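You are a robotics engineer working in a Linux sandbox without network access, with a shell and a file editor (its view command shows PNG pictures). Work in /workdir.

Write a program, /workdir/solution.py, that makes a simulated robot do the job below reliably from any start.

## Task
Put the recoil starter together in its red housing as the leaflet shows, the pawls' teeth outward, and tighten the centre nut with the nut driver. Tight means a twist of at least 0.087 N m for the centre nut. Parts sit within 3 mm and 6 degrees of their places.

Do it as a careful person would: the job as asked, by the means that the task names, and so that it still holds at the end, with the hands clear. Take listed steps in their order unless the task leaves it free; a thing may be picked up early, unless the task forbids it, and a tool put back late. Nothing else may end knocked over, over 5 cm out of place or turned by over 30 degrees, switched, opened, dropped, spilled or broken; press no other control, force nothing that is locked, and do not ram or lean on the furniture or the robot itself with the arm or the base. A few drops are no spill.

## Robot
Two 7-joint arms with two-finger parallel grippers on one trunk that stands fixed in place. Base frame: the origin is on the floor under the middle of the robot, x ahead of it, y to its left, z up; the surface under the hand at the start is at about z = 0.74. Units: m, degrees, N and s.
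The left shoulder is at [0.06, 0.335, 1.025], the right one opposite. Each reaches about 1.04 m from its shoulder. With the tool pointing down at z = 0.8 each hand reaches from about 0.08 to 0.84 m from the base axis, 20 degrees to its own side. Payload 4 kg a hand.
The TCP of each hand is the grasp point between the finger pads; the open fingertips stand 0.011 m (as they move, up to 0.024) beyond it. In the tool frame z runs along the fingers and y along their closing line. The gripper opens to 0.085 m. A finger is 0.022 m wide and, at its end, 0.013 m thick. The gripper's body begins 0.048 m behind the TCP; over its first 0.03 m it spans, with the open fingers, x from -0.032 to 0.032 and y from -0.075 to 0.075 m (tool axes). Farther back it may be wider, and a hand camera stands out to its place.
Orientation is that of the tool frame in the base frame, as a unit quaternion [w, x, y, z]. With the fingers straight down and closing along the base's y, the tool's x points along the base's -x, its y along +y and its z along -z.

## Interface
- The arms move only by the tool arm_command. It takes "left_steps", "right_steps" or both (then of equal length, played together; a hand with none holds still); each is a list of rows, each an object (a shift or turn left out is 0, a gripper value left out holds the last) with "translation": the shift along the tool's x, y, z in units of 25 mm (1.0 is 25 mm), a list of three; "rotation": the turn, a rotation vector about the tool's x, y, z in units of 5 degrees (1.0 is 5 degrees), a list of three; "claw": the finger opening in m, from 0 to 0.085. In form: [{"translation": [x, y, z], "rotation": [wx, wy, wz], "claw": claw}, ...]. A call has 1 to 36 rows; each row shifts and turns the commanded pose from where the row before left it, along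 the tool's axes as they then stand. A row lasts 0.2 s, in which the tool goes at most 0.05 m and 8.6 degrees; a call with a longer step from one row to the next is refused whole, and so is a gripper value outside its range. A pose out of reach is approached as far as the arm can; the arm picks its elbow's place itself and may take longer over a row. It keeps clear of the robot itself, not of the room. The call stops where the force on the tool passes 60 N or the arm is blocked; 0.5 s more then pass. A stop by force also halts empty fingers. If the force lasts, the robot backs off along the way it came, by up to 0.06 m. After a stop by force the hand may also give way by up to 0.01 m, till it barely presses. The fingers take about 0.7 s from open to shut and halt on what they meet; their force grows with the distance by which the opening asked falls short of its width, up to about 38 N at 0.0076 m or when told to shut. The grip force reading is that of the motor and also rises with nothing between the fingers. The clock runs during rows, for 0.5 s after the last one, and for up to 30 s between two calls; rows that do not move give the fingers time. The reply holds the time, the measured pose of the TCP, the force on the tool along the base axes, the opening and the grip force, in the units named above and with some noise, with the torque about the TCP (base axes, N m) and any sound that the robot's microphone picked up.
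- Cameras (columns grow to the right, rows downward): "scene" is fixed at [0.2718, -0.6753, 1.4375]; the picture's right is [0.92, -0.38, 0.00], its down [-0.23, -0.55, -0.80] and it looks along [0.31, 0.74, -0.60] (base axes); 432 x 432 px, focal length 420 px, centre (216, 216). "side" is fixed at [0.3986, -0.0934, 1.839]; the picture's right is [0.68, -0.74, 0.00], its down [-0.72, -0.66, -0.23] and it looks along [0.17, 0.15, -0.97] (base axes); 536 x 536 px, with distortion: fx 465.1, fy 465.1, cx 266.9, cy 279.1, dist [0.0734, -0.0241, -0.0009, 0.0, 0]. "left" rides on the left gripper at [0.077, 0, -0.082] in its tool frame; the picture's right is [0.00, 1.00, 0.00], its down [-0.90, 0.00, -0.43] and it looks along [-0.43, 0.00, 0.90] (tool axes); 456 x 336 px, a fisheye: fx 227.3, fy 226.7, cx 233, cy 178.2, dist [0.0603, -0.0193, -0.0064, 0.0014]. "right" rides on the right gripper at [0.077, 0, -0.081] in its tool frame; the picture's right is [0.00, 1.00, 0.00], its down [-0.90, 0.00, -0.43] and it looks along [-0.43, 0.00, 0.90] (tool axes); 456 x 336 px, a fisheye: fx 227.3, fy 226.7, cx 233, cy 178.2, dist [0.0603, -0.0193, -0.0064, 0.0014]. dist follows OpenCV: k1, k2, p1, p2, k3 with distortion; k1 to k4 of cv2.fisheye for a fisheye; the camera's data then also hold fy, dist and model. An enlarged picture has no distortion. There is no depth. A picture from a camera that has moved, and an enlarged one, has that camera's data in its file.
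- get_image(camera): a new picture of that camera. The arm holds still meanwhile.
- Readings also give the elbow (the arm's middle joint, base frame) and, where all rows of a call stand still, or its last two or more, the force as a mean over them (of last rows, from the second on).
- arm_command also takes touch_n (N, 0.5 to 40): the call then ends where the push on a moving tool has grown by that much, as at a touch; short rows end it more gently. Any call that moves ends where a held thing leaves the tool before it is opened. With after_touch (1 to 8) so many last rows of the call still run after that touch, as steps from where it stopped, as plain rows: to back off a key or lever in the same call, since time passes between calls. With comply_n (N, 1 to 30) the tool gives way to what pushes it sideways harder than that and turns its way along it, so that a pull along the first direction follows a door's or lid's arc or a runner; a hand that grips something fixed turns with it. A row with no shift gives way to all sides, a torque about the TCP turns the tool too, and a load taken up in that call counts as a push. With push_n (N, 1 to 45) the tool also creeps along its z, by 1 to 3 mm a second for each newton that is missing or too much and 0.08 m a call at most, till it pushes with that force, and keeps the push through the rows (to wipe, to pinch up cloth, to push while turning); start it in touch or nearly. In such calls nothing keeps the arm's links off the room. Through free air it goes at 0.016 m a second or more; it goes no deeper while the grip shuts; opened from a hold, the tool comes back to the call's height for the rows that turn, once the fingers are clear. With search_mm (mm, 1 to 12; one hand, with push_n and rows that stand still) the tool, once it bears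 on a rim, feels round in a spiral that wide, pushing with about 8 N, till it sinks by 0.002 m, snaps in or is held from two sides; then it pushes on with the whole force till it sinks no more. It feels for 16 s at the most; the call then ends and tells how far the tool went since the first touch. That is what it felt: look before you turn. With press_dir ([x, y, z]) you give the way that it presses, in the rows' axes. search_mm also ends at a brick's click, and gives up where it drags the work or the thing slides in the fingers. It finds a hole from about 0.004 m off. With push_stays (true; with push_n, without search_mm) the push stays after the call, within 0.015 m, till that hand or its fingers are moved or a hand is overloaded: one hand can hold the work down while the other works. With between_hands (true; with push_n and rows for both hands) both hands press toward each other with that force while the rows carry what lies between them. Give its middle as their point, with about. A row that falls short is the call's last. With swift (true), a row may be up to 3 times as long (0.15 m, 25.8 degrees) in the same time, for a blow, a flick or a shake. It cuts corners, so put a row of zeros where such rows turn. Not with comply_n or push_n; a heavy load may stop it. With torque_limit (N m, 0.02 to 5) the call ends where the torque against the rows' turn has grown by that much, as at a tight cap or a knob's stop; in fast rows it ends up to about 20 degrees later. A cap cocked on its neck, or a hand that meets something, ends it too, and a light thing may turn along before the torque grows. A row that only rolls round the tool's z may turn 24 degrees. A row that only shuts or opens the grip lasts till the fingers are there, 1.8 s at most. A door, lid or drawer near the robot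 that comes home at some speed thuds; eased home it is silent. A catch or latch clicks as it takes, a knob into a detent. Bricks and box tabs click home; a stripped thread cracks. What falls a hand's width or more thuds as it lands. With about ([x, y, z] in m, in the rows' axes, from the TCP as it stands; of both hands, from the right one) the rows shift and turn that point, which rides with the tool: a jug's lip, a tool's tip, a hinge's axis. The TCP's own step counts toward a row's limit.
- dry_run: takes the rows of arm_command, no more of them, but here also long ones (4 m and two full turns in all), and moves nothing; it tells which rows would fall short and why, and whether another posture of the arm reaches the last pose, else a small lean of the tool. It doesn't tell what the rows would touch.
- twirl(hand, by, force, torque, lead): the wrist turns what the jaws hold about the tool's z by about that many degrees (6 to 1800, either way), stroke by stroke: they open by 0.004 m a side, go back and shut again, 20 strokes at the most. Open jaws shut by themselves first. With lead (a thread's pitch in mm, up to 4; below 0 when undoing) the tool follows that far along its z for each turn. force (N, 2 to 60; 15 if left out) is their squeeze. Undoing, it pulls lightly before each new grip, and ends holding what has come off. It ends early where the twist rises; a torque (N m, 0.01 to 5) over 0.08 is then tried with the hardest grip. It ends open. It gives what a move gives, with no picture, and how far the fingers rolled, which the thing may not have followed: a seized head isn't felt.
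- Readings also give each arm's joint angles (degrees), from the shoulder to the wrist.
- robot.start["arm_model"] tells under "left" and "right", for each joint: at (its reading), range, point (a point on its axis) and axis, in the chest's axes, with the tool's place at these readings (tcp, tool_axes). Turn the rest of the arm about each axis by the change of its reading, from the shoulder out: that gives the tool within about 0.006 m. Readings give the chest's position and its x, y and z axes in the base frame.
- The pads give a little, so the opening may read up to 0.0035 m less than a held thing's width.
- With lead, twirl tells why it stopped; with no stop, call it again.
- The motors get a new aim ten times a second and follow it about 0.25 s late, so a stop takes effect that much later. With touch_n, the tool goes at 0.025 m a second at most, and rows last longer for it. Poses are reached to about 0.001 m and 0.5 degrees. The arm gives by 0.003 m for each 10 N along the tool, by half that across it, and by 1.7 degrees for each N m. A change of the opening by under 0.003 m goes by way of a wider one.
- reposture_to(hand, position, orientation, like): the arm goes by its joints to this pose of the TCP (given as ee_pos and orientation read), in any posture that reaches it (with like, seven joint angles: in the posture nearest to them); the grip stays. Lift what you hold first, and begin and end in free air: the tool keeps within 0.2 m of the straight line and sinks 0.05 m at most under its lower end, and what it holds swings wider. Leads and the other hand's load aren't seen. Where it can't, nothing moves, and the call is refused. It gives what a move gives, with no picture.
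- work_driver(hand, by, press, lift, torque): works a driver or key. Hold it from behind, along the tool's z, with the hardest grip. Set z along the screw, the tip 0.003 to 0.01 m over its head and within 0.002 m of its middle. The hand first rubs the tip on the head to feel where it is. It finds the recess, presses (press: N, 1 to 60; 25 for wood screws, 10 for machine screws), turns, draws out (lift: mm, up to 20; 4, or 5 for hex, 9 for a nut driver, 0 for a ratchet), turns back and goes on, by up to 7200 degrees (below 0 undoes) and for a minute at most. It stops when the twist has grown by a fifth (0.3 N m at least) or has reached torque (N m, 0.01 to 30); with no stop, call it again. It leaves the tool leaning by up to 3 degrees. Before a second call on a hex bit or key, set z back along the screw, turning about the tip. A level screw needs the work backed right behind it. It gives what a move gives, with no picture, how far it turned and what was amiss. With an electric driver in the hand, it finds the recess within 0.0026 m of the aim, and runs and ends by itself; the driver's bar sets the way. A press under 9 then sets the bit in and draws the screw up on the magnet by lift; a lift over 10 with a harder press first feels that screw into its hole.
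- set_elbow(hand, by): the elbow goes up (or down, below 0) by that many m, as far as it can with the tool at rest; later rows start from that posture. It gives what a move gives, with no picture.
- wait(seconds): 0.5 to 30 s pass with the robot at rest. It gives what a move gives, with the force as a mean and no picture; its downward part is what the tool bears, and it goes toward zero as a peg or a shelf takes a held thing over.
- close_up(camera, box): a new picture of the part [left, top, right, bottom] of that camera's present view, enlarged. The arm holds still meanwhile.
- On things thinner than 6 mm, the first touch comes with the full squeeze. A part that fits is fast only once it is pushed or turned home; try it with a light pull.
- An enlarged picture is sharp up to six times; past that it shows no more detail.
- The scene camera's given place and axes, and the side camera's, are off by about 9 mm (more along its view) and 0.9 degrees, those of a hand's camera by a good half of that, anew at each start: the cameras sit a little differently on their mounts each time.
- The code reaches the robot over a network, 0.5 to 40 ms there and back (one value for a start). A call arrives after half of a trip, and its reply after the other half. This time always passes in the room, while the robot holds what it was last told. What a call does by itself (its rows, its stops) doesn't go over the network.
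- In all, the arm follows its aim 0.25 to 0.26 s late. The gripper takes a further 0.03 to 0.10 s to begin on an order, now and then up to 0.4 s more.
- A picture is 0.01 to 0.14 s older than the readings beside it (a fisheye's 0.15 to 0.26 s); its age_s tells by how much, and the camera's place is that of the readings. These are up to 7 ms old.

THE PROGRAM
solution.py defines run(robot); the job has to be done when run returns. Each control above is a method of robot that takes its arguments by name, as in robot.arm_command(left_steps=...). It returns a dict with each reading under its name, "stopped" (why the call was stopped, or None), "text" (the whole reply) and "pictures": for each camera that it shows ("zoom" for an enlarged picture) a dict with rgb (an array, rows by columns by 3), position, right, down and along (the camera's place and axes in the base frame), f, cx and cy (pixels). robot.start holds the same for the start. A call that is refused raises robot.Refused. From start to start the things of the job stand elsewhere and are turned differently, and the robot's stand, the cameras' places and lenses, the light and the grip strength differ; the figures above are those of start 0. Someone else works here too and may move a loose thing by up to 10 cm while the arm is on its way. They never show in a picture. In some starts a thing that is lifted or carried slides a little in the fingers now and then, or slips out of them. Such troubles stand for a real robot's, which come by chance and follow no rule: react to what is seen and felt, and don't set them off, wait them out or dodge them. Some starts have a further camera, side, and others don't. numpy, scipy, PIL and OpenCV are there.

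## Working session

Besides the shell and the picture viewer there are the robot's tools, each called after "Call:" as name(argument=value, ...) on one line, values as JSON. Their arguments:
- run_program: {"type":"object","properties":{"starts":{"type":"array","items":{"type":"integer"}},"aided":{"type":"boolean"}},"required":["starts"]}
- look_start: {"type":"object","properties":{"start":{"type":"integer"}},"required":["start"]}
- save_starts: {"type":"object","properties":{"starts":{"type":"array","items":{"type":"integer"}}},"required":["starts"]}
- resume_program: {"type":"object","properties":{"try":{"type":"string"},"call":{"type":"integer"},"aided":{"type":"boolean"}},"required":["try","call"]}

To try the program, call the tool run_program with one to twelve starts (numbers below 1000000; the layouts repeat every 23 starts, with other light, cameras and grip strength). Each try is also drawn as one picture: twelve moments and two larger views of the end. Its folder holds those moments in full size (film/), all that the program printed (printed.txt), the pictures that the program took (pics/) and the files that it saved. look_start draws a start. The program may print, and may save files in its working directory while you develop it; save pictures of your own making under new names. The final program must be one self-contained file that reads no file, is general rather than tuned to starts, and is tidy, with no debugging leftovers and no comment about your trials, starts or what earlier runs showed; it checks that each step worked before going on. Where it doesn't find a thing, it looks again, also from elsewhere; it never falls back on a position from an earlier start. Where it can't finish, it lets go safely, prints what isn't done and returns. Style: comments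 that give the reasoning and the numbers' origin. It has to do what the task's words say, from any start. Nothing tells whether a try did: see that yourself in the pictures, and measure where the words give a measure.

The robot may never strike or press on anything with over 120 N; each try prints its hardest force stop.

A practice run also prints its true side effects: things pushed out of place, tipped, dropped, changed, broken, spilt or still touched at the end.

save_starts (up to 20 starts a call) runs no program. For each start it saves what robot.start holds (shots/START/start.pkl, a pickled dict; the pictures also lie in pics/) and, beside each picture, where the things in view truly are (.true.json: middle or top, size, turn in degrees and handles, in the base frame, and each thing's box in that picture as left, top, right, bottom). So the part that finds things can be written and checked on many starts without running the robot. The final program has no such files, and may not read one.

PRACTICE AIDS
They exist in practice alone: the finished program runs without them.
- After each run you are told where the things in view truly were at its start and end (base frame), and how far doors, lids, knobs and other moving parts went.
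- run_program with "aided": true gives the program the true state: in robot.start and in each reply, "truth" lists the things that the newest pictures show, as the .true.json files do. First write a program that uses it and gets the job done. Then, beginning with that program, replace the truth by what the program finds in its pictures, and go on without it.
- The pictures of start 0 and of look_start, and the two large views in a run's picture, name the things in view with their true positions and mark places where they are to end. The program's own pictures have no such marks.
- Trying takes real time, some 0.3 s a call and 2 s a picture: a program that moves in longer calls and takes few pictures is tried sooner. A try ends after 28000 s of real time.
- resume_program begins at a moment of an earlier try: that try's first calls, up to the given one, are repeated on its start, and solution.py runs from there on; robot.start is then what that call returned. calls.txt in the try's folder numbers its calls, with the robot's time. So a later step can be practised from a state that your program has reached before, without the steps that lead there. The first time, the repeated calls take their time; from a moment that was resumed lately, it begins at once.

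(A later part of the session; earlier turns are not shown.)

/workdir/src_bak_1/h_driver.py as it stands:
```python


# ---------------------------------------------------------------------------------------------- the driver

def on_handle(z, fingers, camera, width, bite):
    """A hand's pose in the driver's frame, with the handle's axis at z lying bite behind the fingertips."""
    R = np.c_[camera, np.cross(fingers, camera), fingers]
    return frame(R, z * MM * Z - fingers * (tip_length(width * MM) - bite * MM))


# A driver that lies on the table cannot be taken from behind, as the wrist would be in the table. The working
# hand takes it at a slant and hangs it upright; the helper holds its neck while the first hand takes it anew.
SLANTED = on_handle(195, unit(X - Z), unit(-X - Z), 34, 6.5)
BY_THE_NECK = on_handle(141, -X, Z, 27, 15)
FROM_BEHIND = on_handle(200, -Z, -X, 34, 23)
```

```bash
cd /workdir && sed -n 1,290p src/g_job.py
```

```text
# --------------------------------------------------------------------------------------- moving and finding

# The agreement that confirms a part. True ones gave from 0.52 (the nut on its side) to 0.96.
CONFIRMED = {NUT: 0.48, PAWL: 0.6, SPRING: 0.58}
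CONFIRMED_OTHERWISE = 0.62


class Workshop:
    """Both hands at the bench: getting about, and finding and measuring things."""

    def __init__(self, robot):
        self.link = Link(robot)
        self.hands = [Hand(self.link, 'right'), Hand(self.link, 'left')]       # the one over the table comes first
        self.bench = None
        self.wide_views, self.tiles = [], []

    # ---- getting about

    def parking(self, hand):
        point = np.array([0.42, hand.sign * 0.5, 1.05])
        return frame(hand.orientation(point, 40), point)

    def raised(self, hand, tool):
        """A pose lifted, if need be, till the hand and its load clear everything on the table."""
        if self.bench is None:
            return tool
        points = box_corners(gripper_boxes(0.02))
        if hand.grip:
            points = np.vstack([points, apply(hand.grip.hold, hand.grip.thing.shape.skin)])
        return shifted(tool, Z * max(0.0, self.bench.table + TRAVEL_HEIGHT - apply(tool, points)[:, 2].min()))

    def park(self, hand):
        hand.move(self.raised(hand, hand.aim), self.parking(hand))

    def straighten(self, hand):
        """Brings an arm back into its usual posture. It starts high up, as the tool may sink by 5 cm on the way."""
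        above = self.raised(hand, hand.aim)
        hand.follow(hand.path(hand.aim, above) + [shifted(above, 0.025 * k * (Z - hand.outward(above[:3, 3]))) for k in (1, 2, 3)])
        hand.unwind(self.parking(hand))

    def travel(self, hand, tool, **options):
        """Up, across and down to a pose, once the other hand is out of the way."""
        if hand is not self.hands[0]:
            self.park(self.hands[0])
            self.hands.reverse()
        if hand.is_flipped and not hand.grip:
            log('flipped', hand.joints)
            self.straighten(hand)
        hand.move(self.raised(hand, hand.aim), self.raised(hand, tool), tool, **options)

    def hand_for(self, point):
        if flat_distance(self.hands[0].shoulder, point) < 0.66:
            return self.hands[0]
        return min(self.hands, key=lambda hand: flat_distance(hand.shoulder, point))

    def go_and_look(self, hand, point, radius, distance, roll, **manner):
        tool = hand.viewpoint(point, distance, roll, **manner)
        if tool is None:
            raise Trouble('a place is out of the cameras\' reach')
        self.travel(hand, tool, opening=0.085, still=STILL_ROWS, within=25 * MM)
        return hand.look(point, radius)

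    # ---- the housing and the cameras

    def find_housing(self):
        """Roughly the middle of the housing's floor: that of the largest red patch."""
        floor = 0.74 + SLOT_HEIGHT
        for x, y in ((0.55, 0.05), (0.55, -0.2), (0.55, 0.3), (0.7, 0.05)):
            point = np.array([x, y, floor])
            view = self.go_and_look(self.hand_for(point), point, None, 0.4, 40)
            red = cv2.morphologyEx(is_red(view.rgb).astype(np.uint8), cv2.MORPH_CLOSE, np.ones((5, 5), np.uint8))
            for blob in blobs(red)[:1]:
                middle = view.on_level(pixels(blob), floor + 10 * MM).mean(0)
                if blob.sum() / view.scale(middle) ** 2 > 0.008:        # of its 0.021 square metres
                    return middle - 10 * MM * Z
        raise Trouble('the housing is not in sight')

    def calibrate(self):
        middle, sightings = self.find_housing(), []
        for hand in list(self.hands):
            seen = 0
            # Four good views, rolled and leaning differently, fix a camera's place to about 0.3 mm.
            for roll, lean, distance in ((20, 0, 0.26), (110, 25, 0.25), (200, 0, 0.25), (110, 0, 0.3),
                                         (60, 20, 0.26), (160, 20, 0.26), (20, 20, 0.3), (70, 0, 0.24)):
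                view = self.go_and_look(hand, middle, 0.085, distance, roll, lean=lean, slant=20)
                slots = slot_pixels(view, middle)
                if slots:
                    sightings.append((hand, view, *slots))
                    middle, seen = slots[2], seen + 1
                if seen == 4:
                    break
            else:
                raise Trouble(f'the {hand.side} camera does not show the housing\'s slots')
        middle, slot_heading, miss = calibrate(sightings)
        if miss > 0.8:
            raise Trouble('the cameras do not agree on the housing')
        views = [view for _, view, *_ in sightings]
        poses = [level(middle - SLOT_HEIGHT * Z, slot_heading - 10 + 20 * k) for k in range(18)]
        self.bench = Bench(max(poses, key=lambda T: agreement(HOUSING, T, views, tolerance=0.8 * MM)))

    # ---- the loose things

    def photograph(self, middle, lean):
        """Adds the views from one station: a wide one, and three enlarged tiles from front to back."""
        hand = next(hand for hand in self.hands if (hand.side == 'left') == (middle[1] > 0))
        roll = 90 - hand.sign * heading(hand.outward(middle))       # the picture's long side then lies along x
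        view = self.go_and_look(hand, middle, None, 0.4, roll, slant=10, lean=lean)
        fingertip = apply(hand.pose, (11 * MM, 0.0425, tip_length(0.085)))
        view.rgb, view.radius = view.rgb[:int(view.project(fingertip)[1]) - 4], 0.3       # the fingers are cut off
        self.wide_views.append(view)
        for ahead in (-0.175, 0, 0.175):
            self.tiles.append(hand.look(middle + ahead * X, 0.105))
            self.tiles[-1].radius = 0.115

    def survey(self, lean):
        """Photographs the whole table anew, strip by strip."""
        self.wide_views, self.tiles = [], []
        for y in self.hands[0].sign * np.linspace(0.45, -0.45, 6):
            self.photograph(self.bench.on_post(0) + (0.04, y, 0), lean)

    def close_pair(self, point, radius, roll, distance=0.24):
        hand = self.hand_for(point)
        return [self.go_and_look(hand, point, radius, distance, roll, aside=aside) for aside in (-14, 14)]

    def inspect(self, shape, guess, reach, lost):
        """Measures a part near a guess and enters it on the bench. None if it is not there."""
        needed = CONFIRMED.get(shape, CONFIRMED_OTHERWISE)
        for roll in (15, 110):
            views = self.close_pair(guess, shape.radius + reach, roll)
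            score, thing = self.bench.identify(shape, views, guess, reach, lost)
            log('inspect', shape.name, round(score, 2), thing.centre, shape.rests.index(thing.rest), round(thing.tilt), seen(self, shape), keep_look(self, shape, views, guess, reach, lost))
            if score > needed:
                thing.measured = True
                self.bench.things.append(thing)
                return thing
            if score < 0.7 * needed:        # else glare or a wall may have spoilt this side's view
                break
        return None

    def inspect_driver(self, driver):
        """Measures the driver near where it is thought to lie and enters it on the bench. None if it is not there."""
        guess, yaw, table = driver.centre, heading(driver.pose[:3, 2]), self.bench.table
        views = self.close_pair(guess, DRIVER.radius + 20 * MM, 15, distance=0.3)
        pose = refine(DRIVER, lying_driver(guess, yaw, table), views, 20 * MM, 16)
        score = agreement(DRIVER, pose, views)
        log('inspect driver', round(score, 2), DRIVER.centre(pose), heading(pose[:3, 2]), seen(self, DRIVER))
        if 0.15 < score < 0.6:      # one end may lie on something, which views from across it show best
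            hand = self.hand_for(guess)
            roll = (hand.sign * (yaw - heading(hand.outward(guess))) - 15) % 180 + 15
            views = self.close_pair(guess, DRIVER.radius + 30 * MM, roll, distance=0.3)
            poses = [lying_driver(guess, yaw + a, table, pitch) for a in range(-12, 13, 3) for pitch in range(-40, 41, 5)]
            other_score, other = max(locate(DRIVER, poses, views, 30 * MM, 2.5 * MM, 5), key=lambda result: result[0])
            log('  leaning?', round(other_score, 2), DRIVER.centre(other), other[:3, 2], keep_look(self, DRIVER, views, guess, yaw, True))
            if other_score > score + 0.04:
                score, pose = other_score, other
        if score < 0.45:
            return None
        driver.pose, driver.measured = pose, True
        self.bench.things.append(driver)
        return driver

    def pick_out(self, shape, former, lost):
        """Finds one more thing of a shape in the latest survey, and enters it on the bench."""
        bench = self.bench
        for thing in bench.sightings(shape, self.wide_views if shape.radius > 0.025 else self.tiles, 10, lost):
            if shape is DRIVER and lost:
                thing = self.inspect_driver(thing)
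            elif shape in (HOLDER, DRIVER):     # too large for one close view, but plain enough in the tiles
                thing = bench.confirm(thing, self.tiles)
            elif same := [t for t in former if t.shape is shape and t.measured and flat_distance(t.centre, thing.centre) < 4 * MM]:
                thing = Thing(shape, same[0].pose)
                bench.things.append(thing)
            else:
                thing = self.inspect(shape, thing.centre, (20 if lost else 12) * MM, lost)
            if thing:
                return thing
        return None

    def take_stock(self, lost=None, leans=(0, 15)):
        """Finds all that is not yet fitted. What is missing is sought again with the cameras leaning."""
        bench = self.bench
        former, bench.things = bench.things, [thing for thing in bench.things if thing is bench.housing or thing.seated]
        # The large things go first, as their edges and holes look like the small ones.
        missing = [HOLDER, REEL, PLATE, CASSETTE, DRIVER, BLUE_WASHER, STEEL_WASHER, PAWL, PAWL, SPRING, NUT]
        for thing in bench.things[1:]:
            missing.remove(thing.shape)
        for lean in leans:
            if missing:
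                self.survey(lean)
                keep_survey(self)
                bench.add_leaflet(self.wide_views)
                missing = [shape for shape in missing if not self.pick_out(shape, former, shape is lost or lean != leans[0])]
        log('stock', stock_report(self))
        return True

    def loose(self, shape):
        return [thing for thing in self.bench.things if thing.shape is shape and not thing.seated]

    def find(self, shape):
        """A loose thing of this shape, measured."""
        for leans in ((0, 15), (25, 8)):
            if not self.loose(shape):
                self.take_stock(shape, leans)
        if not self.loose(shape):
            raise GiveUp(f'the {shape.name} is nowhere to be seen')
        return self.measure(self.loose(shape)[0])

    def measure(self, thing):
        """The thing, seen from close by. If it has gone, others may have been moved too, so all is surveyed anew."""
        if thing.measured:
            return thing
        self.bench.things.remove(thing)
        found = self.inspect_driver(thing) if thing.shape is DRIVER else self.inspect(thing.shape, thing.centre, 25 * MM, True)
        if not found:
            self.take_stock(thing.shape)
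            raise Trouble(f'the {thing.shape.name} was not where it was thought to be')
        return found


# ------------------------------------------------------------------------------------------------ assembly

# The leaflet's order, with the height of each part's underside above the table (mm).
STACK = [(CASSETTE, 16), (BLUE_WASHER, 28), (REEL, 33), (PAWL, 57), (PAWL, 57), (SPRING, 63), (PLATE, 75),
         (STEEL_WASHER, 87)]
# Where a part is tried next if it catches. The closest fit, the pawl's, leaves 0.9 mm to each side.
FEELING = np.vstack([np.zeros((2, 2)), regular(0.9, 4), regular(1.8, 8)]) * MM
THREAD, NUT_DEPTH = 1 * MM, 7 * MM      # the pitch of M6, and how far down the stud the nut meets the washer
FINGER_TIGHT = 0.04                     # N m, under half of the final twist: the tightening is left to the driver
REEL_PLAY = 1.0                         # degrees that the hand turns before the reel follows
SQUEEZE = 11 * MM       # asking for this much less than a part's width gives the full grip, with 3 mm to spare


class Assembly(Workshop):
    """Picking, moving and fitting the parts."""

    def seated(self, shape):
        return [thing for thing in self.bench.things if thing.shape is shape and thing.seated]

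    def seats(self, shape, height):
        """The poses in which a part may end."""
        if shape is PAWL:
            reel = self.seated(REEL)[0]
            pockets = [reel.pose @ level((0, 0, 0), yaw) @ level((POCKET_X * MM, 0, REEL.height - POCKET_DEPTH * MM))
                       for yaw in (0, 180)]
            return [T for T in pockets if all(flat_distance(T[:3, 3], pawl.centre) > 0.02 for pawl in self.seated(PAWL))]
        # The reel's block lies along the board; it is set a little ahead, as the nut will drag it round.
        yaws = (92, 272) if shape is REEL else range(0, 360, 10)
        return [self.bench.housing.pose @ level(Z * height * MM, yaw) for yaw in yaws]

    # ---- one part in one hand

    def descend(self, hand, point, heights, shape):
        """Lowers the open fingers round a part in steps, each of which corrects the backlash of the one before."""
        closing = hand.aim[:3, 1]
        up = (Z - closing[2] * closing) / (1 - closing[2] ** 2)      # along the pads' faces, if the hand leans
        hand.nudge(point + heights[0] * up - hand.pose[:3, 3], shift=20 * MM)
        for height in (*heights[1:], 0, 0, 0):
            step = point + height * up - hand.pose[:3, 3]
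            if height == 0 and step[2] > -0.6 * MM and np.linalg.norm(step) < 1.2 * MM:
                return
            if hand.nudge(step, touch=4):
                if hand.pose[2, 3] - point[2] > 2 * MM:
                    raise Trouble(f'a finger met something beside the {shape.name}')
                hand.nudge(0.5 * MM * Z)
                return

    def pick(self, grip):
        hand, thing, shape = grip.hand, grip.thing, grip.thing.shape
        opening = grip.width + 2 * grip.play
        # From 45 mm up the camera still sees past the fingers, and shows whether the thing has been moved.
        self.travel(hand, shifted(grip.tool, 45 * MM * Z), opening=opening, still=STILL_ROWS)
        view = hand.look(thing.centre, shape.radius + 6 * MM)
        blockers = [(Fingers(opening), hand.pose), *self.bench.blockers(thing.centre, thing)]
        pose = fit(shape, thing.pose, [view], [MM, MM, *LYING[2:5], 2], MM, blockers)
        score = agreement(shape, pose, [view], blockers)
        log('hover', shape.name, round(score, 2), (shape.centre(pose) - thing.centre) * 1000)
        thing.measured = False
        if score < 0.6 * CONFIRMED.get(shape, CONFIRMED_OTHERWISE):
            raise Trouble(f'the {shape.name} is no longer where it was')
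        target = grip.tool[:3, 3] + shape.centre(pose) - thing.centre
        thing.pose = pose
        self.bench.mishaps.append(grip.tool)        # till it is seen to hold
        self.descend(hand, target, [np.ptp(thing.skin()[:, 2]) + 8 * MM, 5 * MM], shape)
        if grip.skims:
            hand.nudge(-3 * MM * Z, touch=2, shift=MM)
        # The pads centre and square the thing; along their faces it stays where it lay.
        error = (target - hand.pose[:3, 3]) @ hand.pose[:3, :3]
        grip.hold = shifted(grip.hold, error * (1, 0, 1))
        hand.set_opening(grip.width - SQUEEZE)
        log('grip', shape.name, error * 1000, round((hand.opening - grip.width) * 1000, 1))
```

```bash
cd /workdir && sed -n 291,560p src/g_job.py
```

```text
        if not grip.holds() or hand.opening > grip.width + 2 * MM:
            hand.set_opening(opening)
            raise Trouble(f'the fingers did not close on the {shape.name} as planned')
        hand.grip = grip
        self.bench.things.remove(thing)
        self.bench.mishaps.pop()

    def bring(self, grip, height):
        """Holds the part some height over its goal, after a look at how it now sits in the fingers."""
        hand, shape = grip.hand, grip.thing.shape
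        above = shifted(grip.goal, height * Z)
        self.travel(hand, above @ inv(grip.hold), still=STILL_ROWS)
        expected = hand.pose @ grip.hold
        view = hand.look(shape.centre(expected), shape.radius + 8 * MM)
        blockers = [(Fingers(grip.width), hand.pose)]
        # A part may slide along the pads or swing about the closing line, but hardly moves otherwise.
        axes, slack = hand.pose[:3, :3], [0.7 * MM, 0.3 * MM, 1.5 * MM, 1, 5, 2]
        starts = [shifted(turned(expected, turn(axes[:, 1], a), shape.centre(expected)), -slide * MM * Z)
                  for slide in (0, 2.5, -2.5, 5, 7.5) for a in (0, 12, -12)]
        score, pose = best_fit(shape, starts, [view], 0.65, slack, 1.5 * MM, blockers, axes)
        change = inv(hand.pose) @ pose
        log('inhand', shape.name, round(score, 2), (shape.centre(change) - shape.centre(grip.hold)) * 1000,
            rotvec(change[:3, :3] @ grip.hold[:3, :3].T), shape.centre(pose), seen(self, shape))
        if score < 0.3:
            raise Trouble(f'the {shape.name} has shifted in the fingers')
        grip.hold = change
        hand.move(above @ inv(grip.hold))

    def height_left(self, grip):
        """How far the held part still is above its goal."""
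        return (grip.hand.pose @ grip.hold)[2, 3] - grip.goal[2, 3]

    def lower(self, grip, height, touch, aside=(0, 0)):
        """Takes the held part to some height over its goal. Tells whether it touched on the way."""
        hand = grip.hand
        return hand.nudge(grip.goal[:3, 3] + (*aside, height) - (hand.pose @ grip.hold)[:3, 3], touch)

    def let_go(self, hand):
        """Opens the fingers a little and draws the hand straight up. The part is entered where it was left."""
        grip, hand.grip = hand.grip, None
        grip.thing.pose = hand.pose @ grip.hold
        self.bench.things.append(grip.thing)
        hand.set_opening(grip.width + 2 * RELEASE_PLAY)
        hand.move(self.raised(hand, shifted(hand.aim, 20 * MM * Z)))

    def set_down(self, grip):
        if not self.lower(grip, grip.drop, touch=3):
            self.lower(grip, grip.drop - MM, touch=3)
        grip.hand.nudge(0.5 * MM * Z)
        self.let_go(grip.hand)

    def relocate(self, thing, flip):
        """Sets a part down on a free spot, turned onto its next side or not. Tells whether it could."""
        grip = plan_move(self.bench, self.hands, thing, flip)
        if grip is None:
            return False
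        log('relocate', thing.shape.name, flip, grip.hand.side, grip.goal[:3, 3])
        self.pick(grip)
        self.bring(grip, 15 * MM)
        self.set_down(grip)
        return True

    def drag(self, thing):
        """Slides a hemmed-in part clear under the shut fingertips, which grip it better than the floor does."""
        plan = plan_drag(self.bench, self.hands, thing)
        if plan is None:
            raise Trouble(f'the fingers find no room round the {thing.shape.name}')
        hand, tool, shift = plan
        log('drag', thing.shape.name, hand.side, shift * 1e3, (tool[:3, 3] - thing.centre) * 1e3, hand.roll(tool))
        self.travel(hand, shifted(tool, 40 * MM * Z), opening=0, still=STILL_ROWS)
        thing.measured = False
        self.descend(hand, tool[:3, 3], [15 * MM, 4 * MM], thing.shape)
        start = hand.pose
        hand.follow([shifted(start, s * shift) for s in (0, 0, 0, 0, *np.linspace(0, 1, 14))], push_n=3)
        log('  dragged', (hand.pose[:3, 3] - tool[:3, 3]) * 1e3, hand.force)
        thing.pose = shifted(thing.pose, 0.7 * shift)       # it may have lagged behind
        hand.nudge(10 * MM * Z)

    def insert(self, grip):
        """Lowers the held part over the stud and the post, or into its pocket. Where it catches, it feels round."""
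        shape, seat = grip.thing.shape, grip.goal[2, 3]
        if shape is PAWL:
            mouths = [POCKET_DEPTH * MM]
        else:
            mouths = [self.bench.on_post(top)[2] - seat for top in (STUD_TOP, POST_TOP)]
        self.bring(grip, mouths[0] + 8 * MM)
        # Each step corrects the backlash that the one before has shown.
        heights = [mouth + above * MM for mouth in mouths for above in (4, 1.5) if mouth + above * MM > grip.drop]
        threaded = min(mouth for mouth in mouths if mouth >= 0) - 3 * MM       # from here on it can slide home alone
        for i, aside in enumerate(FEELING):
            for height in [*heights, grip.drop]:
                if self.lower(grip, height, 6, aside):
                    break
            left = self.height_left(grip)
            log('insert', shape.name, aside * 1e3, round(left * 1000, 1), round(grip.drop * 1000, 1), grip.hand.force,
                (grip.hand.pose @ grip.hold)[:2, 3] * 1000 - grip.goal[:2, 3] * 1000)
            if left < grip.drop + 2.5 * MM or i >= 2 and left < threaded:
                return
            heights = [left + 2.5 * MM, left + 1.5 * MM] + [height for height in heights if height < left - 3 * MM]
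        raise Trouble(f'the {shape.name} does not go in')

    def check_seat(self, thing, goal):
        """Looks at a part in its seat from two sides."""
        shape = thing.shape
        views = self.close_pair(shape.centre(goal), shape.radius + 8 * MM, 15)
        blockers = [(other.shape, other.pose) for other in self.bench.near(goal[:3, 3], 0.02, thing)]
        pose = fit(shape, goal, views, [1.5 * MM, 1.5 * MM, 3 * MM, 3, 3, 5], 2 * MM, blockers)
        score = agreement(shape, pose, views, blockers)
        miss, tilt = pose[:3, 3] - goal[:3, 3], angle(pose[:3, 2], Z)
        log('seat', shape.name, round(score, 2), miss * 1000, round(tilt, 1), round(heading(pose[:3, 0]) - heading(goal[:3, 0]), 1), [round(standout(shape, pose, v), 2) for v in views], seen(self, shape))
        if shape is BLUE_WASHER and max(standout(shape, pose, view) for view in views) < 0.08:
            return False        # the cassette's rings look just like its edges, so its colour has to show too
        if score > 0.55 and np.abs(miss).max() < 2.5 * MM and tilt < 5:     # an empty seat gives 0.45 at most
            thing.seated, thing.pose = True, level([*pose[:2, 3], goal[2, 3]], heading(pose[:3, 0]))
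        return thing.seated

    # ---- the nut

    def twirl(self, hand, turns, **options):
        """Turns the nut down with the fingers. Returns the turns made, and whether the twist ended them."""
        reply = self.link.call('twirl', hand=hand.side, by=360 * turns, force=10, lead=THREAD / MM, **options)
        log('twirl', round(turns, 2), tail(reply), (hand.pose[:3, 3] - self.bench.on_post(STUD_TOP)) * 1e3)
        hand.aim = hand.pose
        if reply['stopped'] and 'twist' not in reply['stopped']:
            raise Trouble(f'the fingers lost the nut: {reply["stopped"]}')
        return reply.get('fingers rolled', 0) / 360, bool(reply['stopped'])

    def look_at_nut(self, nut):
        """Measures how the nut is turned, and (to about 0.7 mm) how far down the stud it is."""
        top = self.bench.on_post(STUD_TOP)
        views = self.close_pair(top - 2 * MM * Z, 14 * MM, 15)
        starts = [level(top - depth * MM * Z, yaw) for depth in (8, 6.5, 5, 3.5, 2) for yaw in range(0, 60, 15)]
        score, pose = best_fit(NUT, starts, views, 1, [0.5 * MM, 0.5 * MM, MM, 0.03, 0.03, 10])
        log('nut', round(score, 2), (pose[:3, 3] - top) * 1e3, heading(pose[:3, 0]), seen(self, NUT))
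        nut.seated = score > 0.45
        if not nut.seated:
            raise Trouble('the nut is not on the stud')
        nut.pose = level([*top[:2], pose[2, 3]], heading(pose[:3, 0]))
        return top[2] - pose[2, 3]

    def start_nut(self, grip):
        """Starts the held nut on the stud's thread. The fingers keep hold till a light pull shows that it has caught."""
        hand = grip.hand
        for aside in FEELING[1:7]:
            self.lower(grip, -4 * MM, 2, aside)
            low = self.height_left(grip)
            hand.follow([hand.pose @ frame(turn(Z, a)) for a in range(0, 121, 15)], push_n=3)
            log('nut start', low * 1e3, self.height_left(grip) * 1e3, hand.force, hand.joints[6])
            caught = hand.nudge(5 * MM * Z, touch=7, shift=MM)      # 3 N of that only take off the push
            log('  pull', caught, self.height_left(grip) * 1e3, hand.force)
            if caught:
                break
            hand.move(turned(hand.aim, turn(Z, 120), grip.goal[:3, 3]))
        else:
            raise Trouble('the nut does not catch the thread')
        hand.follow([hand.pose] * 3, push_n=1)
        self.twirl(hand, 1.7)
        self.let_go(hand)
        hand.ease_wrist()
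        grip.thing.seated = True

    def run_nut_down(self):
        """Takes the started nut by its flats and turns it on. Tells whether it is then finger-tight."""
        if not self.seated(NUT):
            return self.advance(NUT, STUD_TOP)
        nut = self.seated(NUT)[0]
        turns = (NUT_DEPTH - self.look_at_nut(nut)) / THREAD + 1.6      # the stack gives by nearly a turn
        hand = self.hand_for(nut.centre)
        point = nut.pose[:3, 3] + (tip_length(0.01) + 0.3 * MM) * Z
        tools = [frame(nut.pose[:3, :3] @ turn(Z, 60 * k) @ DOWN, point) for k in range(6)]
        self.travel(hand, shifted(min(tools, key=lambda T: abs(hand.roll(T) - 170)), 12 * MM * Z), opening=0.02)
        self.descend(hand, point, [5 * MM, 2 * MM], NUT)
        snug = False
        while turns > 0.1 and not snug:
            made, stopped = self.twirl(hand, min(turns, 2), torque=FINGER_TIGHT)
            turns, snug = turns - max(made, 0.2), stopped and made < 0.1        # a stop counts once it repeats
            point = point - made * THREAD * Z
            if hand.pose[2, 3] > point[2] + 0.8 * MM:       # the fingers tend to creep up the nut
                hand.nudge(point - hand.pose[:3, 3], touch=2)
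        hand.nudge(20 * MM * Z, shift=ROW_SHIFT)
        hand.ease_wrist()
        return self.look_at_nut(nut) > NUT_DEPTH - 0.7 * MM and snug

    # ---- the reel

    def true_up_reel(self, offset, tolerance):
        """Tells whether the reel stands at an offset from its place. If not, it is turned there by its block."""
        reel = self.seated(REEL)[0]
        views = self.close_pair(reel.centre, 0.075, 15)
        blockers = [(other.shape, other.pose) for other in self.bench.near(reel.centre, 0, reel)]
        reel.pose = refine(REEL, reel.pose, views, 3 * MM, 14, blockers)
        error = wrap(heading(reel.pose[:3, 0]) - heading(self.bench.housing.pose[:3, 1]) - offset, 180)
        log('reel', round(agreement(REEL, reel.pose, views, blockers), 2), round(error + offset, 1), seen(self, REEL))
        if abs(error) < tolerance:
            return True
        # The pads take the last 11 mm of the block, which leaves them 3 mm clear of the guide plate.
        hand, width = self.hand_for(reel.centre), REEL.pinches[0].width
        tools = [reel.pose @ level(Z * (18 * MM + tip_length(width)), yaw) @ frame(DOWN, X * side * 39.5 * MM)
                 for yaw in (0, 180) for side in (1, -1)]
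        tool = min(filter(hand.reaches, tools), key=lambda T: abs(hand.roll(T) - 100))
        self.travel(hand, shifted(tool, 30 * MM * Z), opening=width + 10 * MM)
        self.descend(hand, tool[:3, 3], [15 * MM, 4 * MM], REEL)
        hand.set_opening(width - 4 * MM)
        arc = np.linspace(0, -error - math.copysign(REEL_PLAY, error), 2 + int(abs(error) / 2))[1:]
        hand.move(*(turned(hand.aim, turn(Z, a), self.bench.on_post(0)) for a in arc), touch=12)
        hand.set_opening(width + 10 * MM)
        return False

    # ---- the order of work

    def in_the_way(self, part):
        """Loose things that lie in the housing or on a part."""
        return [thing for thing in self.bench.things if thing.shape.pinches and not thing.seated and thing is not part
                and (flat_distance(thing.centre, self.bench.on_post(0)) < 0.08
                     or self.bench.support(thing.centre, thing)[1] is part)]

    def advance(self, shape, height):
        """Takes the next step toward fitting a part: clears the way, stands it upright, or fits it."""
        part = self.find(shape)
        for thing in self.in_the_way(part)[:1] or ([part] if part.rest.onto is not None or part.tilt > LEANING else []):
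            thing = self.measure(thing)
            if not (thing.rest.onto is not None and self.relocate(thing, True) or self.relocate(thing, False)):
                self.drag(thing)
            return
        grip = plan_fitting(self.bench, self.hands, part, self.seats(shape, height))
        if grip is None:
            if not self.relocate(part, False):
                self.drag(part)
            return
        self.pick(grip)
        self.insert(grip)
        if shape is NUT:
            self.start_nut(grip)
        else:
            self.let_go(grip.hand)
            if not self.check_seat(part, grip.goal):
                raise Trouble(f'the {shape.name} is not in its seat')

    def fit_part(self, shape, height, count):
        """Works toward having count parts of a shape in their seats, and tells whether they are."""
        if len(self.seated(shape)) < count:
            self.advance(shape, height)
        return len(self.seated(shape)) >= count

    def put_aside(self, grip):
        """Gets rid of a held part after a failure, on the nearest free spot."""
        hand, shape = grip.hand, grip.thing.shape
        hand.move(self.raised(hand, shifted(hand.aim, 5 * MM * Z)))
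        grip.drop = 0
        if not choose_spot(self.bench, [hand], grip, self.bench.free_spots(grip.thing), 0, np.arange(0, 20, 2) * MM):
            raise GiveUp(f'there is no place to put the {shape.name} down')
        self.travel(hand, shifted(grip.goal, 20 * MM * Z) @ inv(grip.hold))
        self.set_down(grip)

    def note_loss(self, grip):
        """Enters a part that has left the fingers under the place where it did, unless it fell into its seat."""
        hand, thing = grip.hand, grip.thing
        hand.grip, pose = None, hand.pose @ grip.hold
        hand.move(self.raised(hand, shifted(hand.aim, 5 * MM * Z)))
        centre = thing.shape.centre(pose)
        thing.pose = thing.shape.resting(pose[:3, :3], centre, self.bench.support(centre)[0])
        self.bench.things.append(thing)
        if grip.fitting and flat_distance(pose[:3, 3], grip.goal[:3, 3]) < 15 * MM:
            if thing.shape is NUT:
                thing.seated = True         # the next look at the stud settles it
            else:
                self.check_seat(thing, grip.goal)
```

```bash
cd /workdir && cat src/h_driver.py
```

```text
# ---------------------------------------------------------------------------------------------- the driver

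# A driver that lies on the table cannot be taken from behind, as the wrist would be in the table. It is taken
# from the side instead, by the waist of its handle, where it neither rolls nor creeps out of the pads. The hand
# then swings round the post with it, which the wrist allows from 90 to 14 degrees off the line from the shoulder.
NECK, NECK_WIDTH, NECK_SLANT = 139.5 * MM, 28 * MM, 25
NECK_BITE = 11 * MM         # the fingertips pass the driver's axis by no more than the table allows when it lies flat
SWING = (90, 14)
SNUG_DEPTH = 7.5 * MM       # from the stud's top down to the finger-tight nut's underside
HOOK_LEAN, HOOK_OFFSET = 6, 1.3 * MM        # the stud leaves the socket 2.2 mm to each side
ENGAGED = 2.3 * MM          # half the nut's height; a socket that leans on the nut is at most 1.4 mm below its top
FINAL_TWIST = 0.22      # N m: the 0.087 asked for, plus what side forces on the socket add to the wrist's reading


def lift_path(hand, tool):
    """From where the driver lies up to a height at which it can swing upright, and back to stay in reach."""
    return [shifted(tool, up * Z - back * hand.outward(tool[:3, 3])) for up, back in ((0.04, 0.004), (0.24, 0.12))]


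def can_lift(hand, tool):
    return all(hand.reaches(T) for T in (tool, *lift_path(hand, tool)))


def on_neck(lean, slant, bite):
    """The tool's pose in the driver's frame, with the fingertips passing its axis by bite."""
    return frame(turn(Z, lean) @ turn(Y, slant + 90), NECK * Z) @ frame(p=(bite - tip_length(NECK_WIDTH)) * Z)


def plan_driver(bench, hands, driver, goals, slants, least_bite):
    """The deepest grip on the driver's neck, with the first of the goals at which it can lay it down; or None.

    The hand may have to lean round the handle to reach it, and the lower finger then meets the table sooner."""
    pads = box_corners(gripper_boxes(NECK_WIDTH, 4 * MM)[[0, 1, 4, 5]])
    options = []
    for hand, slant, lean, spare in itertools.product(hands, slants, range(-24, 25, 2), (0, 3 * MM)):
        tool = driver.pose @ on_neck(lean, slant, 0)
        bite = min((driver.bottom + 0.8 * MM - apply(tool, pads)[:, 2].min()) / tool[2, 2], NECK_BITE) - spare
        hold = inv(on_neck(lean, slant, bite))
        if bite > least_bite and can_lift(hand, driver.pose @ inv(hold)):
            grip = Grip(hand, driver, NECK_WIDTH, driver.pose @ inv(hold), hold, 0, 6 * MM)
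            options.append((bite - 0.02 * MM * abs(lean), grip))
    for _, grip in sorted(options, key=lambda option: -option[0]):
        if bench.is_clear(grip.tool, gripper_boxes(NECK_WIDTH, grip.play), 2 * MM, driver):
            grip.goal = next((goal for goal in goals if can_lift(grip.hand, goal @ inv(grip.hold))), None)
            if grip.goal is not None:
                return grip
    return None


def stations(bench, hands, driver):
    """Free places on the table from where one of the hands can take the driver squarely, the nearest first."""
    edges = cKDTree(np.vstack([thing.skin() for thing in bench.things if thing is not driver])[:, :2])
    post, places = bench.on_post(0), []
    for turning in range(-160, 181, 20):
        lying = lying_driver(driver.centre, heading(driver.pose[:3, 2]) + turning, bench.table)
        for shift in itertools.product(np.arange(-0.4, 0.11, 0.02), np.arange(-0.4, 0.41, 0.02), [0]):
            pose = shifted(lying, shift)
            axis = apply(pose, np.outer(np.linspace(0, DRIVER.height, 12), Z))
            x, y, _ = (axis - post).T
            if (0.05 - TABLE_FRONT < x.min() and x.max() < 0.25 and np.abs(y).max() < TABLE_SIDE - 0.1
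                    and edges.query(axis[:, :2])[0].min() > 45 * MM
                    and any(can_lift(hand, pose @ on_neck(0, NECK_SLANT, -5 * MM)) for hand in hands)):
                places.append((np.linalg.norm(shift) + 2 * MM * abs(turning), pose))
    places.sort(key=lambda place: place[0])
    return [pose for _, pose in places[:400] if bench.support(DRIVER.centre(pose), driver)[1] is None]


class Tightening(Assembly):
    """Tightening the nut with the driver."""

    tight = False
    driver_home = None

    def helper(self, grip):
        return next(hand for hand in self.hands if hand is not grip.hand)

    def swing_range(self, hand, hold):
        """The driver's yaws at the start and at the end of a stroke, as far as the arm reaches with 1 cm to spare."""
        stud = self.bench.on_post(STUD_TOP)
        ahead = heading(hand.outward(stud)) - heading(hold[2])
        yaws = [ahead + hand.sign * a for a in range(SWING[1], SWING[0] + 1, 2)]
        yaws = [yaw for yaw in yaws if np.linalg.norm(hand.arm(level(stud, yaw) @ inv(hold))) < ARM_REACH - 0.01]
        return max(yaws, default=ahead), min(yaws, default=ahead)

    def workers(self):
        """The hands that can swing the driver on by more than one of the nut's flats, or else the one that does best."""
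        hold = inv(on_neck(0, NECK_SLANT, NECK_BITE))
        sweeps = [np.ptp(self.swing_range(hand, hold)) for hand in self.hands]
        return [hand for hand, sweep in zip(self.hands, sweeps) if sweep >= min(65, max(sweeps))]

    def upright(self, grip, height):
        """The tool's pose that holds the driver upright, so many millimetres over the stud."""
        yaw = np.mean(self.swing_range(grip.hand, grip.hold))
        return level(self.bench.on_post(STUD_TOP + height), yaw) @ inv(grip.hold)

    def lift_driver(self, grip):
        self.pick(grip)
        if self.driver_home is None:
            self.driver_home = grip.hand.pose @ grip.hold
        grip.hand.move(lift_path(grip.hand, grip.hand.aim)[0], shift=10 * MM)

    def stand_driver(self, grip):
        """Swings the lifted driver upright over the stud, and has the other hand look on from its side."""
        hand, helper = grip.hand, self.helper(grip)
        high = lift_path(hand, grip.tool)[1]
        hand.move(high, self.upright(grip, 42), self.upright(grip, 16))
        # The helper lies level and points at the driver, so that its camera has all of it in view.
        inward = -helper.sign * Y
        lookout = frame(np.c_[Z, np.cross(inward, Z), inward], self.bench.on_post(STUD_TOP + 82) - 0.15 * inward)
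        helper.move(shifted(lookout, 0.05 * Z - 0.1 * inward), lookout, opening=0.085)

    def sight(self, grip, yaw):
        """Measures the socket anew, as the driver rocks in the fingers with every stroke, and the nut with it.

        Seen in the same pictures, the two are placed without the cameras' errors. Returns the pose of the nut's top."""
        hands, stud = [grip.hand, self.helper(grip)], self.bench.on_post(STUD_TOP)
        # Straight under the socket, the nut would be cut off by the edge of the hand's own picture.
        beside = level(stud, yaw) @ frame(p=np.array([-14, -hands[1].sign * 13, 6]) * MM)
        grip.hand.move(beside @ inv(grip.hold), still=STILL_ROWS)
        expected = grip.hand.pose @ grip.hold
        fingers = [(Fingers(hand.opening), hand.pose) for hand in hands]
        whole = [hand.look(DRIVER.centre(expected), DRIVER.radius + 20 * MM) for hand in hands]
        swings = sorted(itertools.product(range(-25, 26, 5), range(-15, 16, 5)), key=np.linalg.norm)
        starts = [expected @ turned(np.eye(4), turn(X, a) @ turn(Y, b), NECK * Z) for a, b in swings]
        score, driver = best_fit(DRIVER, starts, whole, 0.55, [3 * MM] * 3 + [3, 3, 0.01], 5 * MM, fingers)
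        log('whole', round(score, 2), rotvec((inv(expected) @ driver)[:3, :3]))
        if score > 0.4:
            grip.hold = inv(grip.hand.pose) @ driver
        if score < 0.4 or abs(grip.hold[1, 2]) > 0.12 or angle(driver[:3, 2], Z) > 6:
            raise Trouble('the nut driver has swung in the fingers')
        close = [hand.look((SOCKET.centre(driver) + stud) / 2, 32 * MM) for hand in hands]
        driver = fit(SOCKET, driver, close, [2 * MM] * 3 + [0.1, 0.1, 0.01], 2 * MM)
        socket = [(SOCKET, driver)]
        starts = [level(stud - SNUG_DEPTH * Z, a) for a in range(0, 60, 15)]
        score, nut = best_fit(NUT, starts, close, 1, [2 * MM] * 3 + [0.03, 0.03, 10], 2 * MM, socket)
        log('sight', round(agreement(DRIVER, driver, whole, fingers), 2), [round(agreement(SOCKET, driver, [v]), 2) for v in close],
            [round(agreement(NUT, nut, [v], socket), 2) for v in close], 'tip', (inv(expected) @ driver)[:3, 3] * 1e3,
            'nut', (nut[:3, 3] - stud) * 1e3, round(heading(nut[:3, 0]) % 60),
            'neck', apply(inv(grip.hand.pose) @ driver, NECK * Z) * 1e3, grip.hand.opening, keep(driver, nut, close))
        if min(score, agreement(SOCKET, driver, close)) < 0.25:
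            raise Trouble('the cameras do not show the socket and the nut')
        grip.hold = inv(grip.hand.pose) @ driver
        return shifted(nut, NUT.height * Z)

    def engage(self, grip, top):
        """Sets the socket on the nut, whose top has a pose. Tells whether it went on.

        Set down squarely, the socket would have to be right to 0.2 mm. So it leans, and one side of its rim dips past
        a corner of the nut. It is drawn back till that side hooks the corner, and is turned till it drops on."""
        hand = grip.hand
        first, last = self.swing_range(hand, grip.hold)
        # The socket's corners lie within 20 degrees of the driver's x axis, so it starts that far short of the nut's.
        first -= max(0, (first - heading(top[:3, 0]) + 8) % 60 - 28)
        corner = turn(Z, first + 50 + wrap(heading(top[:3, 0]) - first + 10, 60)) @ X
        trace = []

        def tool(yaw, lean, offset, height):
            R = turn(np.cross(Z, corner), lean) @ turn(Z, yaw)
            return frame(R, top[:3, 3] + offset * corner + height * Z) @ inv(grip.hold)

        def tip():
            return (hand.pose @ grip.hold)[:3, 3] - top[:3, 3]

        def rub(start, end, rows):
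            poses = [tool(*state, tip()[2]) for state in np.linspace(start, end, rows + 1)[1:]]
            stopped = hand.follow(poses, push_n=2.5, press_dir=(-grip.hold[:3, 2]).tolist())
            trace.append((round(end[0]), (np.r_[tip() @ corner, tip() @ np.cross(Z, corner), tip()[2]] * 1e3).round(1)))
            if stopped:
                raise Trouble(f'the {hand.side} hand {stopped}')
            return end

        state = (first, HOOK_LEAN, HOOK_OFFSET)
        hand.move(tool(*state, 9 * MM))
        for height, touch in ((4.5 * MM, None), (1.5 * MM, 3), (-2 * MM, 3)):
            if hand.nudge(HOOK_OFFSET * corner + height * Z - tip(), touch):
                break
        state = rub(state, state, 3)
        on_top = tip()[2]
        for yaw in [first - 2, *np.arange(first - 10, last, -8)]:
            if tip()[2] < -ENGAGED:
                break
            if tip()[2] > min(on_top + 0.9 * MM, 1.5 * MM):     # it is on the stud, or has ridden over the corner
                log('  lost', *(f'{a}:{t}' for a, t in trace))
                return False
            state = rub(state, (yaw, HOOK_LEAN, -0.85 * HOOK_OFFSET), 6)
        rub(state, (state[0] - 3, 0, 0), 5)
        log('  hook', *(f'{a}:{t}' for a, t in trace))
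        return tip()[2] < -ENGAGED

    def swing_driver(self, grip, tip, end, **options):
        """Turns the driver about its tip to the yaw end. Returns why it stopped early, or None."""
        start = grip.hand.pose @ grip.hold
        yaws = np.linspace(heading(start[:3, 0]), end, 2 + int(abs(heading(start[:3, 0]) - end) / 7.5))
        error = inv(level(tip, yaws[0])) @ start        # what is left of the lean is taken out in the first rows
        poses = [level(tip, yaw) @ blend(error, np.eye(4), min(1.0, k / 3)) for k, yaw in enumerate(yaws)]
        stopped = grip.hand.follow([pose @ inv(grip.hold) for pose in poses[1:]], **options)
        log('stroke', round(yaws[0]), round(heading((grip.hand.pose @ grip.hold)[:3, 0])), round(end), stopped and stopped[:50], grip.hand.force,
            self.link.readings[grip.hand.side + '_moment'])
        if stopped and 'torque grew' not in stopped:
            raise Trouble(f'the {grip.hand.side} hand {stopped}')
        return stopped

    def stroke(self, grip, top, end):
        """Turns the engaged driver clockwise to the yaw end. Tells whether the twist stopped it first."""
        hand = grip.hand
        driver = hand.pose @ grip.hold
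        # The rim is kept off the washer, which would drag the reel round.
        tip = np.array([*top[:2], min(driver[2, 3] + MM, top[2] - 3.3 * MM)])
        hand.move(level(tip, heading(driver[:3, 0])) @ inv(grip.hold), shift=MM)
        for _ in range(2):      # one stop may be a catch; a tight nut stops it again after it has been eased
            stopped = self.swing_driver(grip, tip, end, torque_limit=FINAL_TWIST)
            hand.move(level(tip, heading((hand.pose @ grip.hold)[:3, 0]) + 4) @ inv(grip.hold))
            if not stopped:
                return False
        return True

    def work_nut(self, grip):
        """Sets the driver on the nut and turns it, again and again till the nut is tight."""
        hand = grip.hand
        first, last = self.swing_range(hand, grip.hold)
        for _ in range(10):     # it takes three or four strokes; after many misses a fresh grip does better
            top = self.sight(grip, first - 20)
            engaged = self.engage(grip, top)
            self.tight = engaged and self.stroke(grip, top[:3, 3], last)
            hand.nudge((top[2, 3] + 9 * MM - (hand.pose @ grip.hold)[2, 3]) * Z)
            log('try', engaged, self.tight, truth_of(self, 'centre nut', 'steel', 'plate', 'reel'))
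            if self.tight:
                return

    def withdraw_helper(self, helper):
        if angle(helper.pose[:3, 2], -Z) > 45:
            helper.move(shifted(helper.aim, 0.05 * Z + 0.1 * helper.sign * Y), self.parking(helper))

    def return_driver(self, grip):
        """Lays the driver down at its goal. It goes there low over the table, if nothing is in the way."""
        hand, bench = grip.hand, self.bench
        self.withdraw_helper(self.helper(grip))
        low, high = lift_path(hand, grip.goal @ inv(grip.hold))
        if angle((hand.pose @ grip.hold)[:3, 2], Z) < 45:
            hand.move(shifted(hand.aim, 30 * MM * Z), self.upright(grip, 42), high)
        elif not all(bench.room(Thing(DRIVER, T @ grip.hold)) > 0.012 and bench.is_clear(T, gripper_boxes(NECK_WIDTH), 0.01)
                     for T in hand.path(hand.aim, low)):
            rise = max(0.0, high[2, 3] - 0.1 - hand.aim[2, 3])
            hand.move(shifted(hand.aim, rise * Z - 0.04 * hand.outward(hand.aim[:3, 3])), high)
        hand.move(low)
        self.lower(grip, -4 * MM, touch=3)
        self.let_go(hand)

    def carry_driver(self, driver, goals):
        """Takes the driver to the first of some goals that a hand can manage, in whatever grip."""
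        grip = plan_driver(self.bench, self.hands, driver, goals, range(-35, 36, 10), 2 * MM)
        if grip is None:
            raise Trouble('the fingers cannot get at the nut driver')
        log('carry', grip.hand.side, DRIVER.centre(grip.goal), heading(grip.goal[:3, 2]), apply(grip.hold, NECK * Z) * 1e3, grip.hold[:3, 2])
        self.lift_driver(grip)
        self.return_driver(grip)

    def tighten(self):
        if self.tight:
            return True
        driver, workers = self.find(DRIVER), self.workers()
        spares = stations(self.bench, workers, driver)
        home = driver.pose if self.driver_home is None else self.driver_home
        grip = plan_driver(self.bench, workers, driver, [home, *spares], [NECK_SLANT], 5 * MM)
        if grip is None:        # it lies too far off or has fallen badly, and is first laid down to hand
            self.carry_driver(driver, spares)
            return False
        log('work', grip.hand.side, apply(grip.hold, NECK * Z) * 1e3, heading(grip.hold[2]), self.swing_range(grip.hand, grip.hold), DRIVER.centre(grip.goal))
        self.lift_driver(grip)
        self.stand_driver(grip)
        self.work_nut(grip)
        self.return_driver(grip)
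        return self.tight

    def tidy_driver(self):
        """Tells whether the driver lies where it lay, to half of what is allowed. If not, it is carried there."""
        driver, home = self.find(DRIVER), self.driver_home
        log('driver off', flat_distance(driver.centre, DRIVER.centre(home)), angle(driver.pose[:3, 2], home[:3, 2]))
        if flat_distance(driver.centre, DRIVER.centre(home)) < 0.025 and angle(driver.pose[:3, 2], home[:3, 2]) < 15:
            return True
        self.carry_driver(driver, [home])
        return False


# ------------------------------------------------------------------------------------------- the whole job

class Job(Tightening):
    def get_ready(self):
        for hand in self.hands:
            hand.unwind(self.parking(hand))
        self.calibrate()
        return True

    def steps(self):
        """What is to be done, in order: a name, and a function that works on it and tells when it is done."""
        yield 'finding the housing', self.get_ready
        yield 'finding the parts', self.take_stock
        for i, (shape, height) in enumerate(STACK):
            count = STACK[:i + 1].count((shape, height))
            yield f'fitting the {shape.name}', functools.partial(self.fit_part, shape, height, count)
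        yield 'running the nut down', self.run_nut_down
        # The driver's strokes drag the reel on by about 4 degrees, and it may end up to 6 from its place.
        yield 'setting the reel ahead', functools.partial(self.true_up_reel, 2.5, 2)
        yield 'tightening the nut', self.tighten
        yield 'putting the driver back', self.tidy_driver
        yield 'lining the reel up', functools.partial(self.true_up_reel, 0, 4.5)

    def recover(self):
        """After a failed step: empties the hands and lifts them, so that the step can begin afresh."""
        for hand in self.hands:
            hand.aim = hand.pose
        for hand in list(self.hands):
            grip = hand.grip
            if hand.astray and not (grip and grip.thing.shape is DRIVER):
                self.straighten(hand)
            if grip is None:
                self.withdraw_helper(hand)
                hand.move(self.raised(hand, hand.aim))
            elif not grip.holds():
                self.note_loss(grip)
            elif grip.thing.shape is DRIVER:
                self.return_driver(grip)
            else:
                self.put_aside(grip)

    def persevere(self, step):
        """Works on a step till it is done. Trouble that goes on may come from things having been moved unseen."""
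        troubles = 0        # in a row
        for _ in range(20):
            try:
                if troubles:
                    self.recover()
                if troubles and troubles % 3 == 0 and self.bench:
                    self.take_stock()
                if step():
                    return
                troubles = 0
            except Trouble as trouble:
                print(f'Trying again, as {trouble}.')
                troubles += 1
            except (ValueError, LookupError, cv2.error) as error:
                log(traceback.format_exc())
                print(f'Trying again, as a picture or a plan could not be worked out ({error}).')
                troubles += 1
        raise GiveUp('it failed again and again')

    def withdraw(self):
        """Leaves both hands empty and clear of the work, as far as that can be done safely."""
        for _ in range(3):
            try:
                self.recover()
                for hand in self.hands:
                    self.park(hand)
                return
            except (Trouble, GiveUp) as trouble:
                print(f'The hands are not yet clear, as {trouble}.')


def run(robot):
    job = Job(robot)
    steps = list(job.steps())
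    try:
        while steps:
            job.persevere(steps[0][1])
            steps.pop(0)
            checkpoint(job, len(steps))
        print('The starter is assembled and its nut is tight.')
    except GiveUp as reason:
        print(f'Gave up, as {reason}. Not done: {", ".join(name for name, _ in steps)}.')
    job.withdraw()
```

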